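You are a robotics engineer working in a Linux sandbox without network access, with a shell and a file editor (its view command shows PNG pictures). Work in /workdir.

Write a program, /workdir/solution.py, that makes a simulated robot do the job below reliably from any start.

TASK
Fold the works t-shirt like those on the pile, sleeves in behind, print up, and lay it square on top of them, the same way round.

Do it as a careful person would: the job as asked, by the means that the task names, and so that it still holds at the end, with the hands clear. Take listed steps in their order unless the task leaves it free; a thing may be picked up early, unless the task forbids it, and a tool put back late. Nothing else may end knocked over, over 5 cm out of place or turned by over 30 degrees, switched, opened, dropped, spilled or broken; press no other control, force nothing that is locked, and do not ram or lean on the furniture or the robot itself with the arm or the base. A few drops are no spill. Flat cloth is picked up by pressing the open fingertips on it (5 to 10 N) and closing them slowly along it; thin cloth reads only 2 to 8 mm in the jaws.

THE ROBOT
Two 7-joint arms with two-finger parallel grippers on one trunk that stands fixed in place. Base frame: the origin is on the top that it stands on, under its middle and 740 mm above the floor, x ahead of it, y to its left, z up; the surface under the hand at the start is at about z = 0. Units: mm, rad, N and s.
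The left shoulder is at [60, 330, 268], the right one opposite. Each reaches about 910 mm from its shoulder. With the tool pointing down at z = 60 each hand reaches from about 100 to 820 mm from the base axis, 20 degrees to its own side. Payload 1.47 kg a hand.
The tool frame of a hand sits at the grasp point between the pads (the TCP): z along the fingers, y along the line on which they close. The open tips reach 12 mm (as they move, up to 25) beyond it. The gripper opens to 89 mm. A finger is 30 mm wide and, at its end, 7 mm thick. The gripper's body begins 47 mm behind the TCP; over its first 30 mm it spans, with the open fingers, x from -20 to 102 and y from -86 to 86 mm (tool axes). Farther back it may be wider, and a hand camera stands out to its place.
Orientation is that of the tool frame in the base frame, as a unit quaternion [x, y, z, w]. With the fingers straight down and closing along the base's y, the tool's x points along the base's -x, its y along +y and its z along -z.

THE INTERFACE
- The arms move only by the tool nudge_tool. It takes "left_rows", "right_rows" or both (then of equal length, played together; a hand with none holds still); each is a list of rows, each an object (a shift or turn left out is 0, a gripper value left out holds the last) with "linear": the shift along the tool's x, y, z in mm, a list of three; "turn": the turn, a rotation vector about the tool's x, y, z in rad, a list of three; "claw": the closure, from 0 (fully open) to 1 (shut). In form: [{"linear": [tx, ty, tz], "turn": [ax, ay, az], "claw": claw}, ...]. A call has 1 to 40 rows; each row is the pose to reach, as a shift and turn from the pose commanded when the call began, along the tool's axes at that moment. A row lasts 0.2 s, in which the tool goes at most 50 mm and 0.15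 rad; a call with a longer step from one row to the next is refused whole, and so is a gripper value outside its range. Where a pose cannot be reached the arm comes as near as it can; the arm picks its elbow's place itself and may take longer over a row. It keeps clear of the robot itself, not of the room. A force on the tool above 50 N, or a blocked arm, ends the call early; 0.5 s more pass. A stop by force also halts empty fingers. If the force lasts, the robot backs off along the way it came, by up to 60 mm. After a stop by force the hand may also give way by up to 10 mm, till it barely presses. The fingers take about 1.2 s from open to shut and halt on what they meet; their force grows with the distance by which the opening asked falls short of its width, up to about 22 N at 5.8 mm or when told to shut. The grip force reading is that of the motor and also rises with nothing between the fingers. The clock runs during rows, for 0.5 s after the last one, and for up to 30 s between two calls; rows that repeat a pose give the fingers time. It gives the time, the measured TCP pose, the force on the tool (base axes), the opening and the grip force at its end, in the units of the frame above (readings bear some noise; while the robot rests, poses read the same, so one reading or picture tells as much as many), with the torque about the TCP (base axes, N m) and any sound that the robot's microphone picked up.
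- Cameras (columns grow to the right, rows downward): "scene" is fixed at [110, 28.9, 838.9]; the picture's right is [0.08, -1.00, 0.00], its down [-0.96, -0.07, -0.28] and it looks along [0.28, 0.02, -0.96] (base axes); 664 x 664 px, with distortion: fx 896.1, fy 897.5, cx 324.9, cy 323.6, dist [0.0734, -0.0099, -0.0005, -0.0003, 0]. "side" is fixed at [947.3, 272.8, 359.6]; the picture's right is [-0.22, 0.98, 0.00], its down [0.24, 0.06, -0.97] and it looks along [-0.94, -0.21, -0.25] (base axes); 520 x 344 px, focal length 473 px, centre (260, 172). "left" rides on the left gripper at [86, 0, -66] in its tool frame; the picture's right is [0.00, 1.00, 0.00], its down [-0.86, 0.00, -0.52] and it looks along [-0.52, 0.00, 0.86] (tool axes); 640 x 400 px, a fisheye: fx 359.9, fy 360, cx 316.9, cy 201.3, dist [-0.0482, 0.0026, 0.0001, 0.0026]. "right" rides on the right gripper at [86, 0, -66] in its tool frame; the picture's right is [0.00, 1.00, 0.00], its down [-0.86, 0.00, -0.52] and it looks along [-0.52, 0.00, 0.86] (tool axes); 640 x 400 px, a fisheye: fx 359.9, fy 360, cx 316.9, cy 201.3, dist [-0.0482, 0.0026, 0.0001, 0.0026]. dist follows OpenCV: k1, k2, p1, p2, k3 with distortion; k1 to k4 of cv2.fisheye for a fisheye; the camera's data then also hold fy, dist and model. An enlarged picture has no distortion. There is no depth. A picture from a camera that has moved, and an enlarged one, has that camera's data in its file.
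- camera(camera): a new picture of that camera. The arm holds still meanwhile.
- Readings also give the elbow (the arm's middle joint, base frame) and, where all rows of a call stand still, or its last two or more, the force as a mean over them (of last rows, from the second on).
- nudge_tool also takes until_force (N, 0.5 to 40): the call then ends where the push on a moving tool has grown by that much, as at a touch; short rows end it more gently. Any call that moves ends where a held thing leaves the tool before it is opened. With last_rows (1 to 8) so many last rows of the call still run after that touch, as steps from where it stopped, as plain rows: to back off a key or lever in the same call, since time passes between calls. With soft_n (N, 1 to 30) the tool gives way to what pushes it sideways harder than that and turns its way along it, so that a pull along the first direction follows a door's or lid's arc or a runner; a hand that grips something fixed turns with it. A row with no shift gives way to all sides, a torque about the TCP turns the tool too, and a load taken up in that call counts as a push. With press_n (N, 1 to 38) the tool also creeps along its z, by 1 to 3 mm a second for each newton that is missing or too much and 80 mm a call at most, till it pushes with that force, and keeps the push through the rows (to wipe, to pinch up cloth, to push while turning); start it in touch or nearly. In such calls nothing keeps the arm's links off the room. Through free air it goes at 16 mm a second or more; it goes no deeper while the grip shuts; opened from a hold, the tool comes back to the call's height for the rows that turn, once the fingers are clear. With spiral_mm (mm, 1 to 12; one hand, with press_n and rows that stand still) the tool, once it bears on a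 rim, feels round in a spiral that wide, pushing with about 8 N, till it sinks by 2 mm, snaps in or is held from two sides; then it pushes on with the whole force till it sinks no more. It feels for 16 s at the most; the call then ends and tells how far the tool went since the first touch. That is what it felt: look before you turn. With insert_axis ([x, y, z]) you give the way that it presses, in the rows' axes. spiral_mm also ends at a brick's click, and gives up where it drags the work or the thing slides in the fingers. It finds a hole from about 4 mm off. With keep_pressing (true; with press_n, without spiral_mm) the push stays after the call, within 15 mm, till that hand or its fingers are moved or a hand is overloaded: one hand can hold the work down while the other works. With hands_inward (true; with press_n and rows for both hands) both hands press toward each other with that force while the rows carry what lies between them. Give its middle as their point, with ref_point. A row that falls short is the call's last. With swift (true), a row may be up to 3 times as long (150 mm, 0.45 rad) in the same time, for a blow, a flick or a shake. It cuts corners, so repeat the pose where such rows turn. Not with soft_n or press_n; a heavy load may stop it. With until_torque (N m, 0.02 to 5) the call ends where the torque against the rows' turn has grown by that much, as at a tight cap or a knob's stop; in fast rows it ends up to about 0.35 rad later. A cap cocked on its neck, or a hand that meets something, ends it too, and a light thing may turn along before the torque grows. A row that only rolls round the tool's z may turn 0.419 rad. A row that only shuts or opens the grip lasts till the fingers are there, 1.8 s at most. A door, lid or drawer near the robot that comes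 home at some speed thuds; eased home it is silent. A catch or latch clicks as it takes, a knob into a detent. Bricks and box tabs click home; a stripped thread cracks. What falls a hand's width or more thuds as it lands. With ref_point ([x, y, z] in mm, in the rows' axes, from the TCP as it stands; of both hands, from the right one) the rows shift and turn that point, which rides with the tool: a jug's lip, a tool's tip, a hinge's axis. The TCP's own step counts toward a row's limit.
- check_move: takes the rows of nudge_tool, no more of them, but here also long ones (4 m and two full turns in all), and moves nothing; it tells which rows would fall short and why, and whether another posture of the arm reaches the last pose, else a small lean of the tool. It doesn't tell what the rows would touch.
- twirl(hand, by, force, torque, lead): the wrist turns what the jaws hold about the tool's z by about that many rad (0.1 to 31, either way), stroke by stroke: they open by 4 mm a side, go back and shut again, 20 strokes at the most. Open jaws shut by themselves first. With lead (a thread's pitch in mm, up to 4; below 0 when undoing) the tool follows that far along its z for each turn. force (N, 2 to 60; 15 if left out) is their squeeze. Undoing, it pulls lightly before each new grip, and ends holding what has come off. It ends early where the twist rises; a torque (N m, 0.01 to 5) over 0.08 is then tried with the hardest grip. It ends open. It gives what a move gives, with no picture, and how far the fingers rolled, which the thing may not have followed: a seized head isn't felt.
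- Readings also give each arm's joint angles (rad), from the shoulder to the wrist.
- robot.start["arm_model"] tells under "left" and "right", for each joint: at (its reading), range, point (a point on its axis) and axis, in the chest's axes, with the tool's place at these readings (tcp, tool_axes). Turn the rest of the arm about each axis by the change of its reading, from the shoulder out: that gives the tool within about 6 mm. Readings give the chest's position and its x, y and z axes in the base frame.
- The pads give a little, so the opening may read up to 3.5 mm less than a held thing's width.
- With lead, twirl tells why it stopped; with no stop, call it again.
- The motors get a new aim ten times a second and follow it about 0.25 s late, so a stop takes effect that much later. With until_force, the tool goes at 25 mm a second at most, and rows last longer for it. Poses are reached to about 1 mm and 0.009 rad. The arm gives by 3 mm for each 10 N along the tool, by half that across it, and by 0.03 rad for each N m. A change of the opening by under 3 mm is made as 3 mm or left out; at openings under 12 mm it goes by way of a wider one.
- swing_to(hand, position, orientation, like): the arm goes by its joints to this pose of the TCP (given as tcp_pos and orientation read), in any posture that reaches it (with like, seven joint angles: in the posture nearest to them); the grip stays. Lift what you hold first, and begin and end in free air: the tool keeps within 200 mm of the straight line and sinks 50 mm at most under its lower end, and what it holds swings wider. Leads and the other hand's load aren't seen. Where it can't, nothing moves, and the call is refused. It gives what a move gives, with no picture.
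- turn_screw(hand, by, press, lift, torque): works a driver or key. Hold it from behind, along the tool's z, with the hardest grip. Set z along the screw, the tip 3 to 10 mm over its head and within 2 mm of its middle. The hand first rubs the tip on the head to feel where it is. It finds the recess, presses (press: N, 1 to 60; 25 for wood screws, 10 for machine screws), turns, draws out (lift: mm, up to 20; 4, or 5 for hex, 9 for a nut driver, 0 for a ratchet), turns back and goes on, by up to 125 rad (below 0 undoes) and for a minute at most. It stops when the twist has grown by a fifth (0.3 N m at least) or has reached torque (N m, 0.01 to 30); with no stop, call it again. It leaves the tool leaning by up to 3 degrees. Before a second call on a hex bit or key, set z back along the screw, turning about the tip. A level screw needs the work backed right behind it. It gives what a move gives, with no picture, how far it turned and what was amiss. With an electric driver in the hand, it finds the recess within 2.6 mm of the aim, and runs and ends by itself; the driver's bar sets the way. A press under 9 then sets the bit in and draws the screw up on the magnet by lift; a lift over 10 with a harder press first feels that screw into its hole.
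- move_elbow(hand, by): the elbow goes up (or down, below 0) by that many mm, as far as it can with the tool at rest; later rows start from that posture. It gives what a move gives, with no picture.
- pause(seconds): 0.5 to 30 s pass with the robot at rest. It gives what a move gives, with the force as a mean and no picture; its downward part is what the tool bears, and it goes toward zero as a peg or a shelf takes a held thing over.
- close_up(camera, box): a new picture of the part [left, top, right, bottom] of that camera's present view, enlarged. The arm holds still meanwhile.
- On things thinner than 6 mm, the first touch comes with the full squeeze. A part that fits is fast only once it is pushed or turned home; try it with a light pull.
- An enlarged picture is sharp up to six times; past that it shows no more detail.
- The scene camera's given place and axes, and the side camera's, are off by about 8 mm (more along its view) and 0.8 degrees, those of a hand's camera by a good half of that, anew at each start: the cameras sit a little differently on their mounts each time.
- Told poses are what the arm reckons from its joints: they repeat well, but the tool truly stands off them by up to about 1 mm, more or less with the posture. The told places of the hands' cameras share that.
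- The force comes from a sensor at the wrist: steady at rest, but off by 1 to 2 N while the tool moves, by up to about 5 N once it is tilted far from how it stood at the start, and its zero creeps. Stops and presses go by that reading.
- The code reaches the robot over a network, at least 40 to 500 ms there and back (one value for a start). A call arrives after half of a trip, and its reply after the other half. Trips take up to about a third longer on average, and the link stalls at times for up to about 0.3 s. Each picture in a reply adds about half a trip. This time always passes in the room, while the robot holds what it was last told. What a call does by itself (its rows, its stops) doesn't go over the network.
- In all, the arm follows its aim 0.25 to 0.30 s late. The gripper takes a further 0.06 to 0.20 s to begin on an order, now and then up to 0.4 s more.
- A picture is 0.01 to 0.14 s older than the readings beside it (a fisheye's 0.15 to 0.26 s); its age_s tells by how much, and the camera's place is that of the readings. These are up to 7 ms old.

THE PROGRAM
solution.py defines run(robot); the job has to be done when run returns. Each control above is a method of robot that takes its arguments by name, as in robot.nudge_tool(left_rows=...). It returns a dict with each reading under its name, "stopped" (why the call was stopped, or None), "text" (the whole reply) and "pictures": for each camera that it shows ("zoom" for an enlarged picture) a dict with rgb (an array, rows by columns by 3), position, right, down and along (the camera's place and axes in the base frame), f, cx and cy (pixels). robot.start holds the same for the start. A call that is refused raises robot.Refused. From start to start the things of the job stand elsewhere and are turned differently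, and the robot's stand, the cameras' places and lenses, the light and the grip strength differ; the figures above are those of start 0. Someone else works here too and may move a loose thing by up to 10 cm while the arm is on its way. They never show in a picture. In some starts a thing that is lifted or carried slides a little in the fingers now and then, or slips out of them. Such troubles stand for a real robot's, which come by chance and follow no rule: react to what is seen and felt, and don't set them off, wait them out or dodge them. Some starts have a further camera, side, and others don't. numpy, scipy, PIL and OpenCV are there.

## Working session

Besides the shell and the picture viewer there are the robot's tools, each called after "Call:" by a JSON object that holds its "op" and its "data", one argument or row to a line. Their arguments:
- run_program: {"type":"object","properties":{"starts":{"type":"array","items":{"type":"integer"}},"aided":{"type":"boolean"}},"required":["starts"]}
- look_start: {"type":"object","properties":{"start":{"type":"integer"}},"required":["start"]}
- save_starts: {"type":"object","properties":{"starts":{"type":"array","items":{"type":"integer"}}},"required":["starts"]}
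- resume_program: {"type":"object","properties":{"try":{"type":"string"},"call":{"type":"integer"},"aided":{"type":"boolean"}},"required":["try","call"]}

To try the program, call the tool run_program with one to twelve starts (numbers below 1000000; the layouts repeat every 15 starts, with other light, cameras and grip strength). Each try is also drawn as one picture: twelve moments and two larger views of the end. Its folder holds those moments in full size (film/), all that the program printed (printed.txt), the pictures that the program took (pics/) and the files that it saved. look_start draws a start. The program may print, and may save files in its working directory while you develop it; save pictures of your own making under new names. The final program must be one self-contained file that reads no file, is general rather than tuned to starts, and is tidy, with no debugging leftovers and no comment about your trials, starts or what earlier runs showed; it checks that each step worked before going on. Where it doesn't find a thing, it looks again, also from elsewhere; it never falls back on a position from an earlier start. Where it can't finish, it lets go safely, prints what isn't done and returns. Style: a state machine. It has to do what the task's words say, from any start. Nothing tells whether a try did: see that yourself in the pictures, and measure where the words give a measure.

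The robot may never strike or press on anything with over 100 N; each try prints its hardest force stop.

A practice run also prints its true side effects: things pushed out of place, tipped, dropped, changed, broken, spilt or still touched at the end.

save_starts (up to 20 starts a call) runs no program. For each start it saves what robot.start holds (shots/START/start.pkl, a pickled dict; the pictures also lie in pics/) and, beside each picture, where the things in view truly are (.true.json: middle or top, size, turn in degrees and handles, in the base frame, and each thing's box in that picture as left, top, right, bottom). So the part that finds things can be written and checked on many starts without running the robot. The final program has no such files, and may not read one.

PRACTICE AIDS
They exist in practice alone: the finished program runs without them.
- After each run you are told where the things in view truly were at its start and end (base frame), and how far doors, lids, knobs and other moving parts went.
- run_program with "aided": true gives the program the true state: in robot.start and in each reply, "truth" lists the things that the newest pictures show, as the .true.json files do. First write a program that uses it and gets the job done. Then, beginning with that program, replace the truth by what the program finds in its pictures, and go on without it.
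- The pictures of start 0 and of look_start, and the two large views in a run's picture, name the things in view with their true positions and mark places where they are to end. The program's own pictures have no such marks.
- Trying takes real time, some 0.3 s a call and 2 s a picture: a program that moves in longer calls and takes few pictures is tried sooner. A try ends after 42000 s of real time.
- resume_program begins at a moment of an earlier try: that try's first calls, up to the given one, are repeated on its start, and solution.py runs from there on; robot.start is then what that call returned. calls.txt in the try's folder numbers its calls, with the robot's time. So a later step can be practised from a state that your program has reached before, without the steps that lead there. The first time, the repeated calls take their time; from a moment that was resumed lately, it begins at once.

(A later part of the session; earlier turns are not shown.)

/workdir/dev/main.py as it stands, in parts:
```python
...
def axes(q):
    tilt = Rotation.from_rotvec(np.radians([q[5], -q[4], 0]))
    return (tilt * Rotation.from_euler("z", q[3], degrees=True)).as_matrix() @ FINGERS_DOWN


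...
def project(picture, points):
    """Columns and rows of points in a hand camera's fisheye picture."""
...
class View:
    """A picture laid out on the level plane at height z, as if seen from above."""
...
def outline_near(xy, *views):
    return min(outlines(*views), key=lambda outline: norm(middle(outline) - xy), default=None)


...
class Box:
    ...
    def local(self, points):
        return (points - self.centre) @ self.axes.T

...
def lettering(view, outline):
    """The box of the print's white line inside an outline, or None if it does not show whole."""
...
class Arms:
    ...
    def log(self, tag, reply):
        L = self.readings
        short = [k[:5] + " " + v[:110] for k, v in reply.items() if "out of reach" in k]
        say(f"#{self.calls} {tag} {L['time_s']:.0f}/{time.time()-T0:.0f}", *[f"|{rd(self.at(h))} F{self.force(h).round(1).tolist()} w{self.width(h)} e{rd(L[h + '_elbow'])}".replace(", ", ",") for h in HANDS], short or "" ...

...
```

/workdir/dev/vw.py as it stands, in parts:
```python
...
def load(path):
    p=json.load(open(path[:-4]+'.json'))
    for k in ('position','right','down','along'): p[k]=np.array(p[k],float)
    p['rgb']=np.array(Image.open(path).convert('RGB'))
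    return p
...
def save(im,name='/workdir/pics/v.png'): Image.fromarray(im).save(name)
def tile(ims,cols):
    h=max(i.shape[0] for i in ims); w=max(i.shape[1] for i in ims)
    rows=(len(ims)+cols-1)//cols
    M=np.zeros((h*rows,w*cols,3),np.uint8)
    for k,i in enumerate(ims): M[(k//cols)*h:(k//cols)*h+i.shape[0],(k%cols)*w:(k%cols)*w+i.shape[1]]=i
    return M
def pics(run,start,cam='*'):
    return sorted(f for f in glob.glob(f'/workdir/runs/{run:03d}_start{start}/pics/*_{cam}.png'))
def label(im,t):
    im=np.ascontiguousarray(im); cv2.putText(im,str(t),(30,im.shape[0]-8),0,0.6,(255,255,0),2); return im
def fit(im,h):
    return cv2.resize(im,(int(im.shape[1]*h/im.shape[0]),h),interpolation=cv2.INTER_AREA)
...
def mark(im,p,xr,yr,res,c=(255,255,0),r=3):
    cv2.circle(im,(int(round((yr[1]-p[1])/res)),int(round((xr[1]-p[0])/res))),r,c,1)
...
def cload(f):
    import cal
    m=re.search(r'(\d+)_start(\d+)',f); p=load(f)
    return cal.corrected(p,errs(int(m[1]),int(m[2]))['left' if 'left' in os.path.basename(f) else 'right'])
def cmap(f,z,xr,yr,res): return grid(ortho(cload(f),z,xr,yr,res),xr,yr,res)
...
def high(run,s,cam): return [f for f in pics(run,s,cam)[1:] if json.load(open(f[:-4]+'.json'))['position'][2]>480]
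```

View /workdir/pics/v.png

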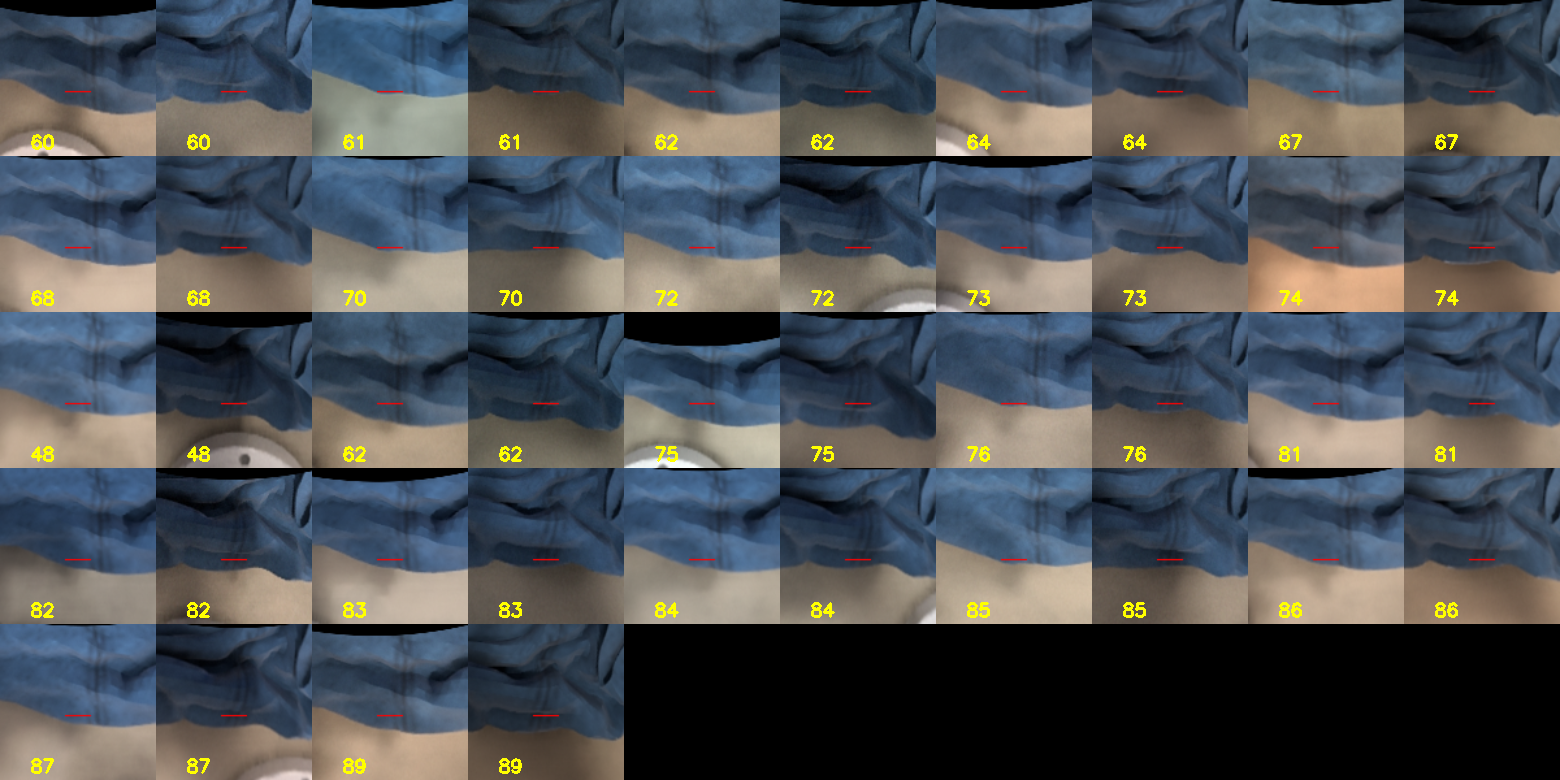

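```bash
cd /workdir && for d in runs/02[234]_start*; do grep -m1 "^half" $d/log.txt | python3 -c "
import sys,re
l=sys.stdin.read()
if l:
    a=list(map(float,re.findall(r'-?[\d.]+',l))); print('$d'[5:], 'print x',a[0],'y',a[1],'turn',a[2],'skew',a[5],'len',a[6],'foldx',a[0]-141+a[6],'foldturn %.1f'%(a[2]-a[5]))"; done
cat > /tmp/d.py <<'E'
from vw import *
import os; os.chdir('/tmp')
import main as M
ims=[]
for s in (62,87,83):
    f=high(24,s,'right'); f=f[2] if s!=87 else f[-1]
    print(f)
    v=M.View(cload(f),10); o=M.outline_near(np.array((400,-300)),v)
    xr,yr=(170,650),(-450,150)
    a=cmap(f,10,xr,yr,1.2)
    low=[g for g in pics(24,s,'left')[1:] if json.load(open(g[:-4]+'.json'))['position'][2]<200 and json.load(open(g[:-4]+'.json'))['position'][1]<-100]
    lowr=[g for g in pics(24,s,'right')[1:] if json.load(open(g[:-4]+'.json'))['position'][2]<200 and json.load(open(g[:-4]+'.json'))['position'][0]>500]
    for im in (a,cmap(low[0],8,xr,yr,1.2),cmap(lowr[0],8,xr,yr,1.2)):
        for p in o[::6]: mark(im,p,xr,yr,1.2,r=1)
        ims.append(label(im,s))
save(tile(ims,3))
E
dev/py /tmp/d.py
```

```text
022_start45 print x 356.0 y -298.0 turn 0.9 skew -3.7 len 363.0 foldx 578.0 foldturn 4.6
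022_start46 print x 364.0 y -316.0 turn -0.7 skew -4.8 len 361.0 foldx 584.0 foldturn 4.1
022_start47 print x 361.0 y -302.0 turn 0.4 skew -2.9 len 355.0 foldx 575.0 foldturn 3.3
022_start49 print x 349.0 y -299.0 turn -0.4 skew -2.5 len 368.0 foldx 576.0 foldturn 2.1
022_start50 print x 354.0 y -296.0 turn 1.6 skew -1.2 len 364.0 foldx 577.0 foldturn 2.8
022_start52 print x 357.0 y -305.0 turn -1.3 skew -3.6 len 355.0 foldx 571.0 foldturn 2.3
022_start53 print x 357.0 y -300.0 turn 2.6 skew -0.9 len 354.0 foldx 570.0 foldturn 3.5
022_start55 print x 345.0 y -299.0 turn -1.6 skew -2.1 len 366.0 foldx 570.0 foldturn 0.5
022_start57 print x 351.0 y -310.0 turn -2.2 skew -3.0 len 370.0 foldx 580.0 foldturn 0.8
022_start58 print x 359.0 y -300.0 turn 0.1 skew -1.2 len 356.0 foldx 574.0 foldturn 1.3
022_start59 print x 357.0 y -302.0 turn 3.1 skew 1.8 len 367.0 foldx 583.0 foldturn 1.3
023_start60 print x 357.0 y -295.0 turn 2.6 skew 0.7 len 361.0 foldx 577.0 foldturn 1.9
023_start61 print x 360.0 y -298.0 turn 3.2 skew 2.6 len 360.0 foldx 579.0 foldturn 0.6
023_start63 print x 362.0 y -309.0 turn -3.1 skew -2.8 len 365.0 foldx 586.0 foldturn -0.3
023_start64 print x 358.0 y -310.0 turn 0.7 skew -1.4 len 366.0 foldx 583.0 foldturn 2.1
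023_start67 print x 353.0 y -301.0 turn 0.7 skew -0.2 len 361.0 foldx 573.0 foldturn 0.9
023_start68 print x 348.0 y -301.0 turn 0.4 skew -0.6 len 365.0 foldx 572.0 foldturn 1.0
023_start70 print x 357.0 y -302.0 turn 1.8 skew 0.5 len 362.0 foldx 578.0 foldturn 1.3
023_start72 print x 353.0 y -307.0 turn 0.4 skew -1.7 len 371.0 foldx 583.0 foldturn 2.1
023_start73 print x 354.0 y -293.0 turn -0.1 skew -0.4 len 358.0 foldx 571.0 foldturn 0.3
023_start74 print x 346.0 y -299.0 turn -0.4 skew -1.3 len 369.0 foldx 574.0 foldturn 0.9
024_start48 print x 355.0 y -310.0 turn -0.9 skew -2.2 len 364.0 foldx 578.0 foldturn 1.3
024_start62 print x 355.0 y -302.0 turn -0.3 skew -2.1 len 355.0 foldx 569.0 foldturn 1.8
024_start75 print x 345.0 y -305.0 turn -0.8 skew -2.2 len 380.0 foldx 584.0 foldturn 1.4
024_start76 print x 369.0 y -304.0 turn 1.9 skew -1.2 len 355.0 foldx 583.0 foldturn 3.1
024_start81 print x 353.0 y -303.0 turn -0.5 skew -0.1 len 372.0 foldx 584.0 foldturn -0.4
024_start82 print x 369.0 y -302.0 turn 1.0 skew -0.4 len 356.0 foldx 584.0 foldturn 1.4
024_start83 print x 361.0 y -308.0 turn 2.0 skew -0.7 len 360.0 foldx 580.0 foldturn 2.7
024_start84 print x 360.0 y -311.0 turn -0.8 skew -3.6 len 363.0 foldx 582.0 foldturn 2.8
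024_start85 print x 355.0 y -306.0 turn -1.5 skew -3.0 len 363.0 foldx 577.0 foldturn 1.5
024_start86 print x 357.0 y -296.0 turn 2.1 skew 3.1 len 349.0 foldx 565.0 foldturn -1.0
024_start87 print x 363.0 y -301.0 turn 2.0 skew 0.9 len 350.0 foldx 572.0 foldturn 1.1
024_start89 print x 356.0 y -301.0 turn -1.7 skew -3.5 len 355.0 foldx 570.0 foldturn 1.8
/workdir/runs/024_start62/pics/044_right.pngTraceback (most recent call last):
  File "/tmp/d.py", line 13, in <module>
    for im in (a,cmap(low[0],8,xr,yr,1.2),cmap(lowr[0],8,xr,yr,1.2)):
                                               ~~~~^^^
IndexError: list index out of range
```

View /workdir/pics/v.png

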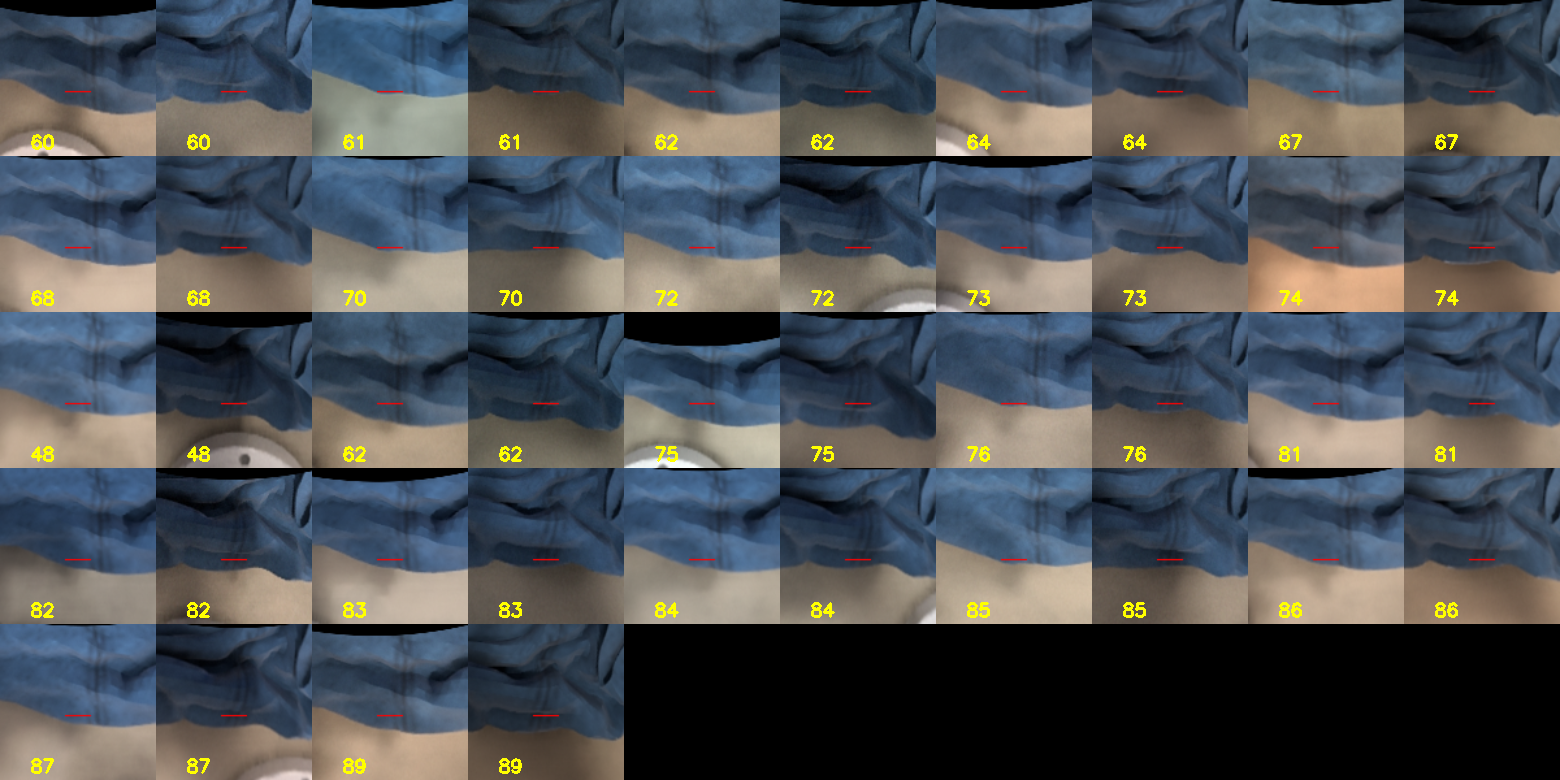

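```bash
cd /workdir && cat > /tmp/d.py <<'E'
from vw import *
import os; os.chdir('/tmp')
import main as M
ims=[]
for s in (62,87,75):
    f=high(24,s,'right'); f=f[2] if s==62 else f[-1]
    v=M.View(cload(f),10); o=M.outline_near(np.array((400,-300)),v)
    xr,yr=(170,650),(-450,150)
    a=cmap(f,10,xr,yr,1.3)
    low=[g for g in pics(24,s,'left')[1:] if json.load(open(g[:-4]+'.json'))['position'][2]<200 and json.load(open(g[:-4]+'.json'))['position'][1]<-100]
    for im in (a,cmap(low[0],8,xr,yr,1.3)):
        for p in o[::6]: mark(im,p,xr,yr,1.3,r=1)
        ims.append(label(im,s))
save(tile(ims,2))
E
dev/py /tmp/d.py
```

```text
(no output)
```

View /workdir/pics/v.png

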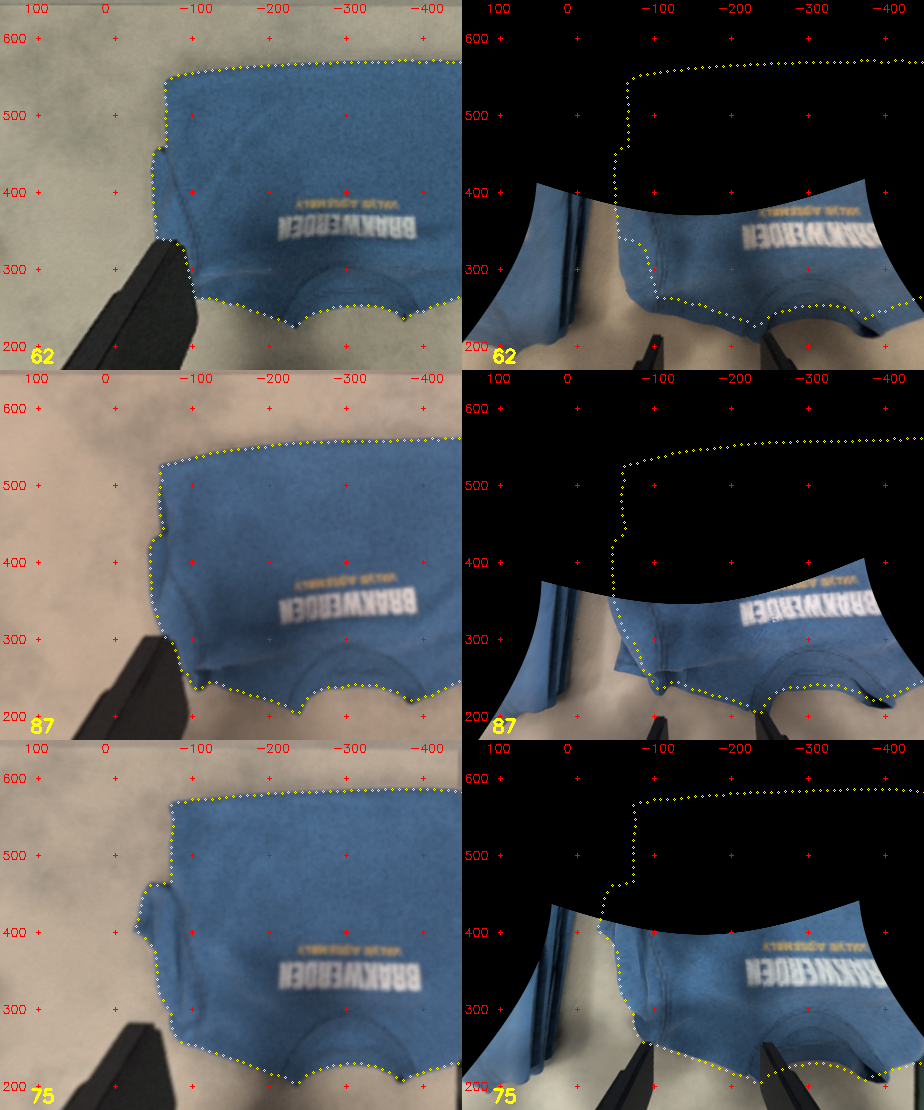

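```bash
cd /workdir && cat > /tmp/e.py <<'E'
from vw import *
ims=[]
for r,s in ((24,76),(24,84),(23,68),(24,83),(24,89),(24,85)):
    sc=pics(r,s,'scene')[-1]; n=int(os.path.basename(sc)[:3])
    L=[f for f in pics(r,s,'left') if int(os.path.basename(f)[:3])<=n][-2:]
    sd=[f for f in pics(r,s,'side') if 0<int(os.path.basename(f)[:3])<=n][-1:]
    row=[fit(np.array(Image.open(f).convert('RGB')),300) for f in L+[sc]+sd]
    im=np.hstack(row); ims.append(label(im,s))
save(tile(ims,1))
E
dev/py /tmp/e.py
```

```text
(no output)
```

View /workdir/pics/v.png

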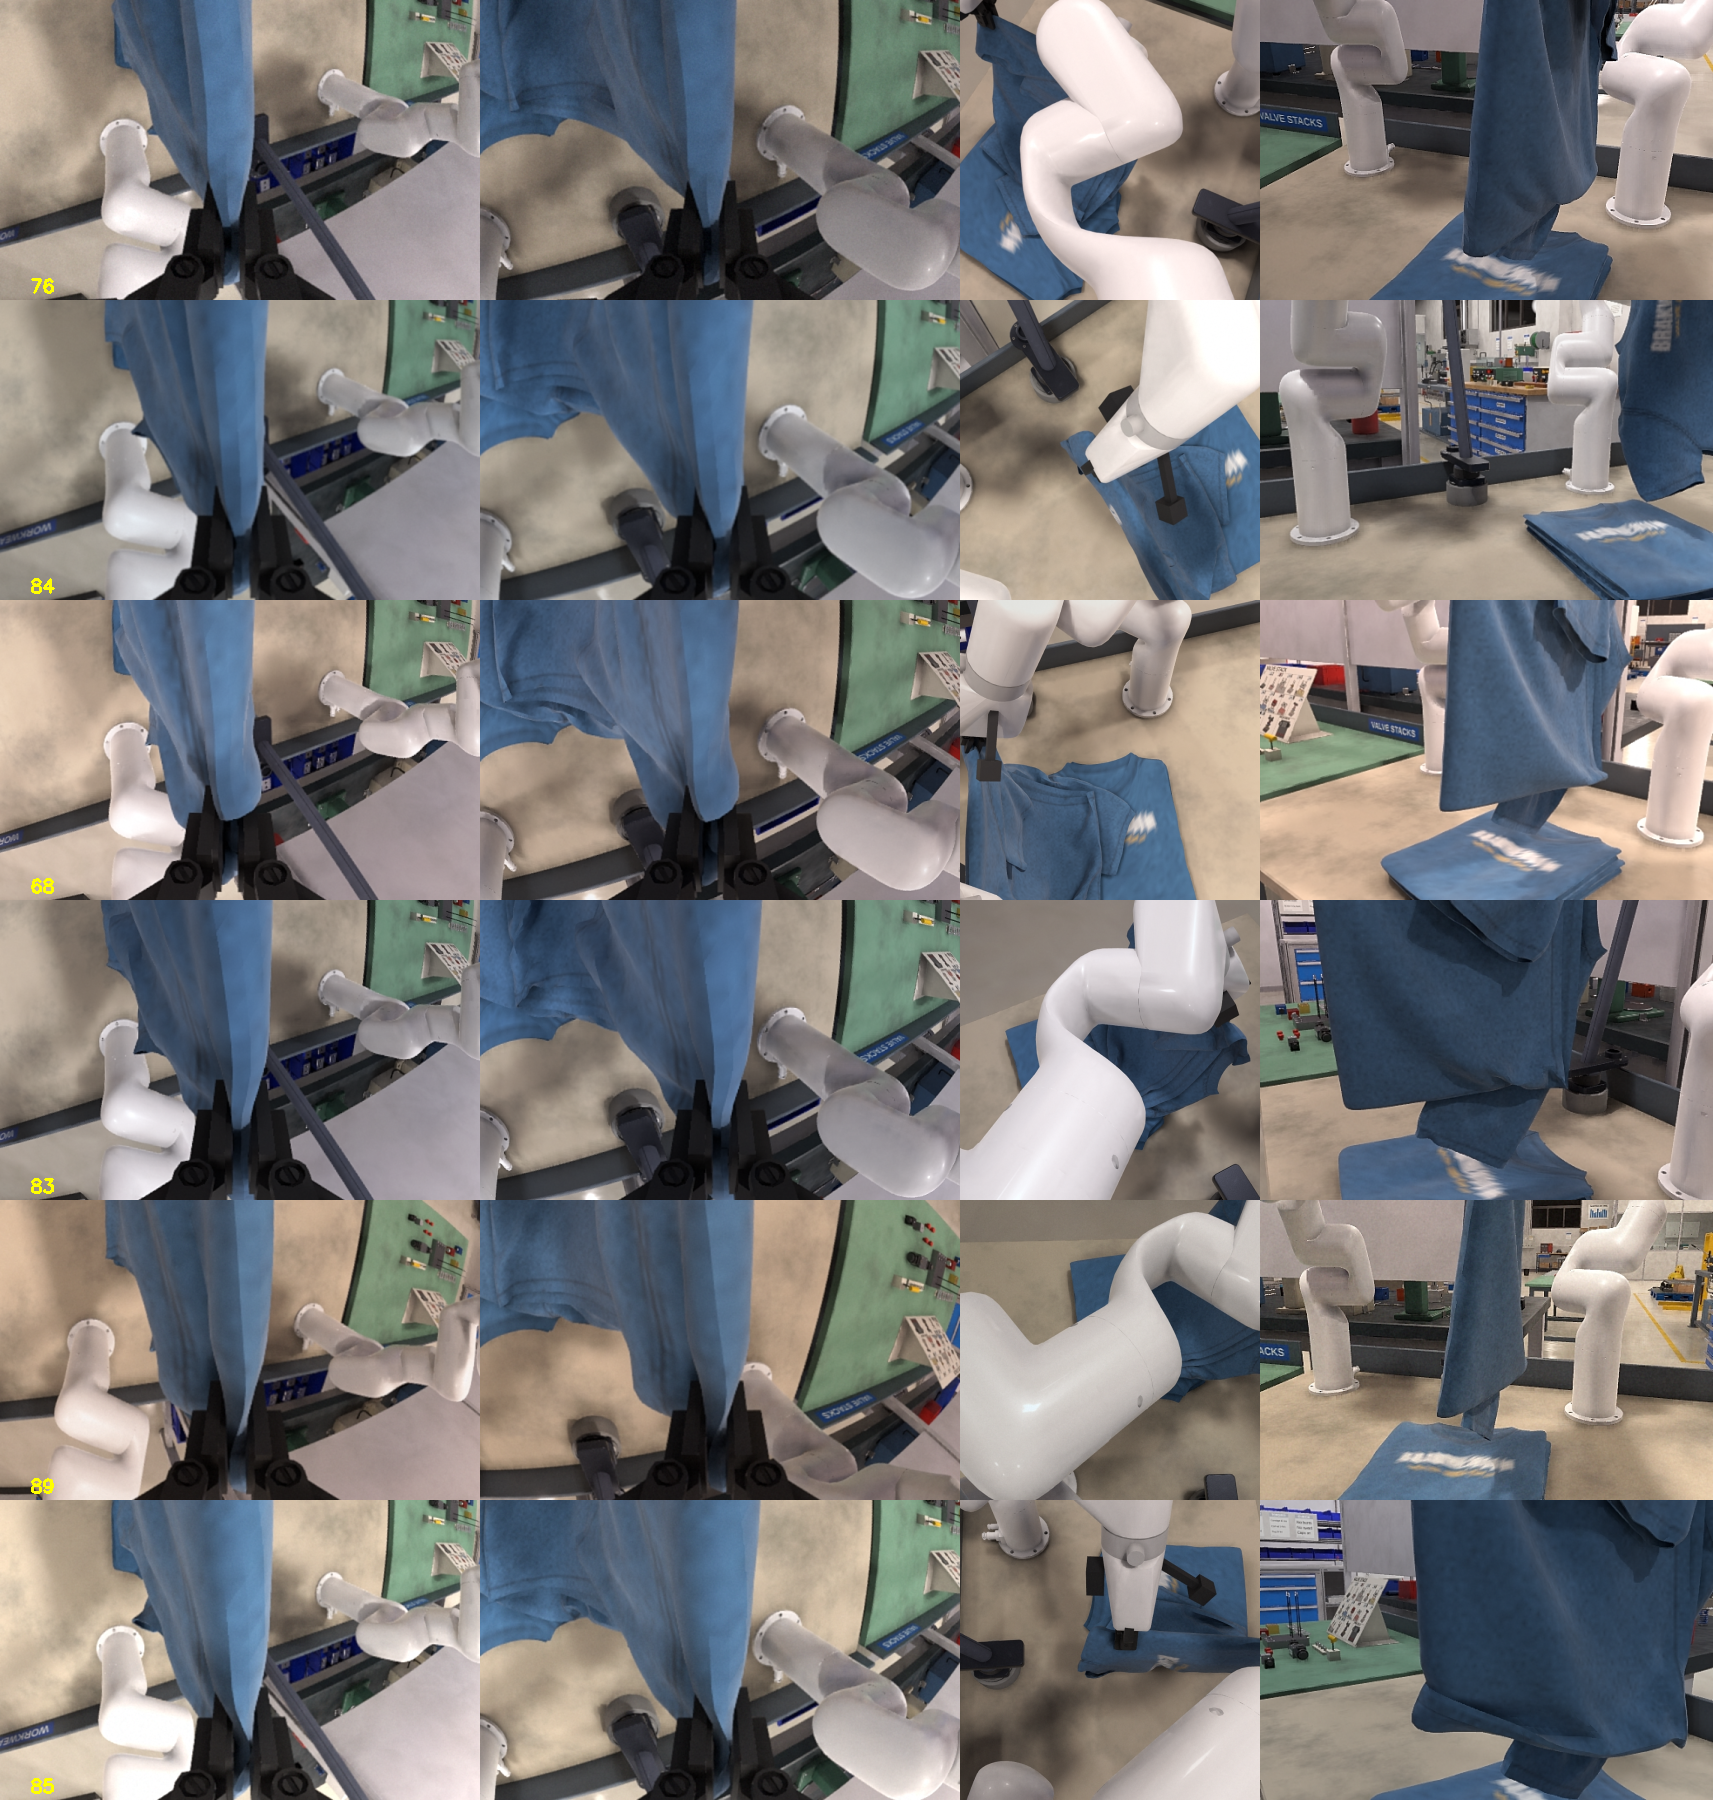

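```bash
cd /workdir && cat > dev/pleat.py <<'E'
from vw import *
import os; os.chdir('/tmp')
import main as M
rows=[]
for r in map(int,sys.argv[1:]):
  for d in sorted(glob.glob(f'/workdir/runs/{r:03d}_start*')):
    s=int(d.split('start')[1]); t=open(d+'/log.txt').read()
    if '== inspect' not in t: continue
    if r==24:
        f=[f for f in pics(r,s,'left') if abs(json.load(open(f[:-4]+'.json'))['position'][2]-462)<22 and int(os.path.basename(f)[:3])>50][1]
    else: f=high(r,s,'left')[-t.count('\npacket')]
    p=cload(f); v=M.View(p,52); o=M.outline_near(np.array((400,140)),v); let=M.lettering(v,o)
    if let is None: print(s,'none'); continue
    V,U=(let.local(o)+(141,0)).T
    e=[round(V[abs(U-u)<w].min()) for u,w in ((115,4),(75,20),(0,5),(-75,20),(-100,4),(-115,4))]
    A,B=np.meshgrid(np.arange(125,-25,-1.),np.arange(160,-160,-1.),indexing='ij')
    X=np.dstack([let.centre[0]+(A-141)*let.axes[0,0]+B*let.axes[1,0],let.centre[1]+(A-141)*let.axes[0,1]+B*let.axes[1,1],np.full(A.shape,52.)])
    im=cv2.remap(p['rgb'],*M.project(p,X),cv2.INTER_CUBIC).astype(float); im=np.clip((im/np.median(im[...,2])-0.2)*200,0,255).astype(np.uint8)
    im[125,::4]=(255,0,0)
    rows.append((e[4]-e[0],s,e,label(im,f"{s} {e[3]-e[1]} {e[5]-e[0]}")))
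rows.sort(key=lambda r:r[2][3]+r[2][5])
for r in rows: print(*r[1:3],end='; ')
save(tile([r[3] for r in rows],5))
E
dev/py pleat.py 20 22 23 24
```

```text
61 [11, -2, 20, -6, 5, 7]; 73 [27, 13, 35, -2, 1, 4]; 45 [16, 3, 22, 1, 7, 10]; 83 [20, 3, 32, 2, 8, 9]; 70 [12, -1, 27, 3, 9, 10]; 44 [19, 7, 32, 5, 9, 9]; 86 [19, 4, 29, 4, 8, 11]; 46 [14, 2, 23, 5, 11, 11]; 47 [21, 4, 31, 2, 10, 14]; 82 [22, 4, 30, 4, 10, 12]; 42 [26, 10, 30, 5, 11, 12]; 53 [22, 8, 30, 7, 9, 10]; 33 [32, 3, 31, 10, 8, 8]; 50 [34, 13, 37, 5, 11, 15]; 87 [20, 4, 33, 5, 12, 15]; 35 [19, 8, 25, 7, 12, 14]; 52 [9, -4, 28, 6, 12, 15]; 63 [32, 11, 43, 6, 12, 15]; 48 [10, 5, 21, 5, 12, 16]; 39 [17, 0, 24, 5, 17, 17]; 34 [28, 8, 35, 10, 13, 13]; 58 [28, 3, 29, 9, 12, 14]; 67 [25, 9, 34, 9, 12, 14]; 85 [17, 0, 37, 7, 13, 17]; 89 [11, 4, 17, 8, 14, 16]; 49 [20, 6, 25, 6, 15, 19]; 75 [18, 3, 29, 12, 12, 14]; 64 [18, 7, 39, 8, 16, 19]; 81 [28, 14, 33, 12, 12, 15]; 84 [8, -1, 35, 14, 23, 19]; 68 [22, 12, 35, 19, 17, 15]; 41 [21, 4, 37, 13, 20, 22]; 60 [34, 21, 39, 18, 18, 21]; 74 [17, 8, 34, 15, 20, 25]; 76 [26, 5, 25, 23, 27, 21]; 57 [22, 13, 44, 24, 25, 28]; 37 [25, 21, 51, 22, 25, 34]; 55 [20, 5, 29, 32, 34, 31]; 30 [40, 32, 45, 27, 35, 38]; 59 [36, 20, 46, 29, 30, 37]; 72 [26, 2, 40, 33, 41, 33]; 38 [14, 14, 47, 39, 40, 37]; 32 [11, 3, 30, 38, 46, 44]; 
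```

View /workdir/pics/v.png

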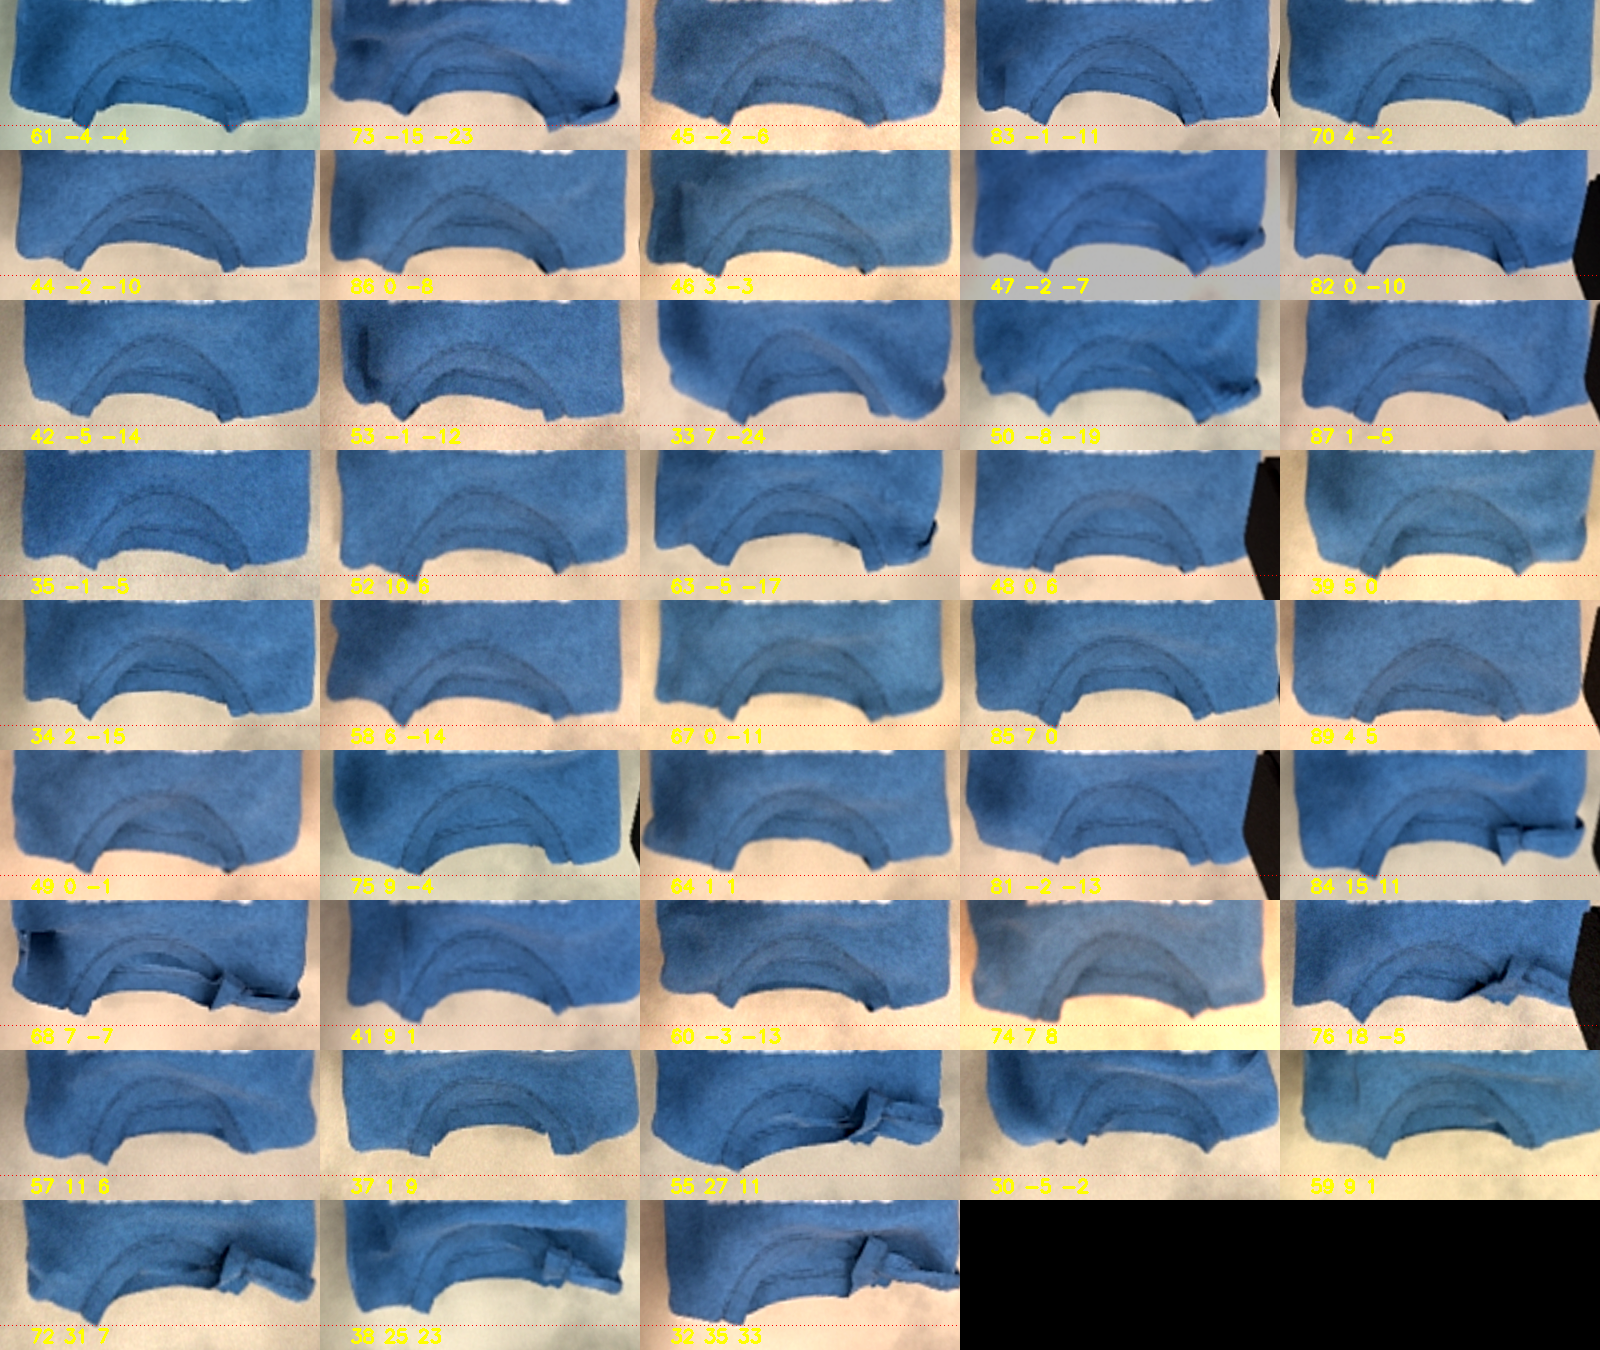

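```bash
cd /workdir
for s in 024_start76 024_start84 023_start68 023_start72 022_start55; do echo == $s; awk '/== take_side/{f=1} f' runs/$s/log.txt | grep -B1 -A2 -m1 "== lay_on" | cut -c1-220; grep -n "press_n" runs/$s/calls.txt | cut -c1-60; done; sed -n 55,68p runs/024_start76/calls.txt | cut -c1-150
```

```text
== 024_start76
#64 nudge 119/1786 |[284,-173,28,183,1,0] F[-0.5,-0.3,8.9] w7.2 e[152,157,492] |[543,-155,30,-177,1,0] F[-0.4,-0.9,8.7] w5.1 e[254,-360,492]   
== lay_on_pile
#65 nudge 126/2110 |[279,250,562,175,-3,-24] F[0.8,-0.7,-0.6] w6.3 e[-21,444,531] |[527,207,554,-185,33,38] F[-1.0,-0.3,-0.3] w4.8 e[199,-250,519]   
   truth [[287,256,171],[297,246,474],[353,266,371],[347,188,90]] [244,244,424] 563 [[550,164,190],[556,269,525],[234,266,352],[213,229,501]]
== 024_start84
#60 nudge 103/1594 |[297,-177,30,181,0,-1] F[0.2,-0.6,9.3] w7.3 e[160,156,488] |[550,-166,29,-179,0,0] F[-0.9,0.3,9.0] w6.9 e[255,-364,490]   
== lay_on_pile
#61 nudge 109/1908 |[290,247,563,175,-3,-24] F[3.1,-1.2,-0.9] w6.9 e[-20,429,537] |[534,197,555,-185,33,38] F[-4.5,1.2,-1.3] w6.3 e[201,-256,520]   
   truth [[332,263,161],[291,244,477],[337,267,366],[346,199,90]] [263,255,429] 565 [[580,165,190],[565,254,497],[218,242,488],[214,217,499]]
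== 023_start68
#50 nudge 84/1999 |[295,-165,30,181,0,-1] F[1.2,0.2,9.1] w7.2 e[160,163,493] |[545,-159,29,-179,0,1] F[0.5,0.0,8.5] w6.8 e[254,-362,491]   
== lay_on_pile
#51 nudge 91/2454 |[290,260,562,174,-3,-24] F[1.0,0.2,-0.6] w6.8 e[-21,429,537] |[530,215,552,-185,34,39] F[-1.0,-0.3,-1.0] w6.8 e[204,-246,514]   
   truth [[310,285,175],[307,248,449],[323,276,371],[327,186,85]] [241,251,428] 568 [[217,238,502],[570,182,183],[560,287,509],[230,282,356]]
== 023_start72
#50 nudge 100/1860 |[302,-172,29,181,0,0] F[0.2,0.5,9.2] w7.6 e[159,155,488] |[551,-163,29,-179,0,0] F[-1.4,0.0,10.1] w7.2 e[257,-363,489]   
== lay_on_pile
#51 nudge 106/2265 |[301,241,560,175,-3,-24] F[1.0,-0.2,-1.1] w6.8 e[-13,423,541] |[538,191,555,-186,33,37] F[-0.4,0.3,-0.9] w6.8 e[199,-255,520]   
   truth [[335,277,180],[316,239,469],[340,255,363],[351,185,91]] [240,245,422] 565 [[580,166,208],[561,266,511],[236,269,348],[213,218,495]]
== 022_start55
#52 nudge 95/2150 |[297,-162,29,179,0,-1] F[1.1,-0.7,8.0] w6.8 e[156,162,494] |[544,-161,29,-180,0,0] F[0.4,-0.3,8.9] w7.2 e[257,-373,487]   
== lay_on_pile
#53 nudge 101/2462 |[302,234,562,175,-3,-24] F[0.5,0.2,-1.3] w6.4 e[-12,421,542] |[533,194,552,-185,34,37] F[-0.7,0.2,-0.5] w6.8 e[203,-259,519]   
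#55 nudge 106/2733 |[272,-53,333,175,-2,-25] F[1.2,0.1,-0.8] w6.4 e[7,373,558] |[521,-87,334,-185,0,0] F[-0.4,0.5,-0.5] w6.4 e[171,-327,544]   
55 103.6 s swing_to
56 103.9 s camera
57 105.7 s swing_to
58 108.6 s swing_to
59 111.2 s nudge_tool
60 111.5 s camera
61 112.0 s camera
62 113.3 s nudge_tool
63 115.4 s nudge_tool
64 119.3 s nudge_tool
65 125.9 s nudge_tool
66 126.2 s camera
67 126.5 s camera
68 131.1 s nudge_tool
```

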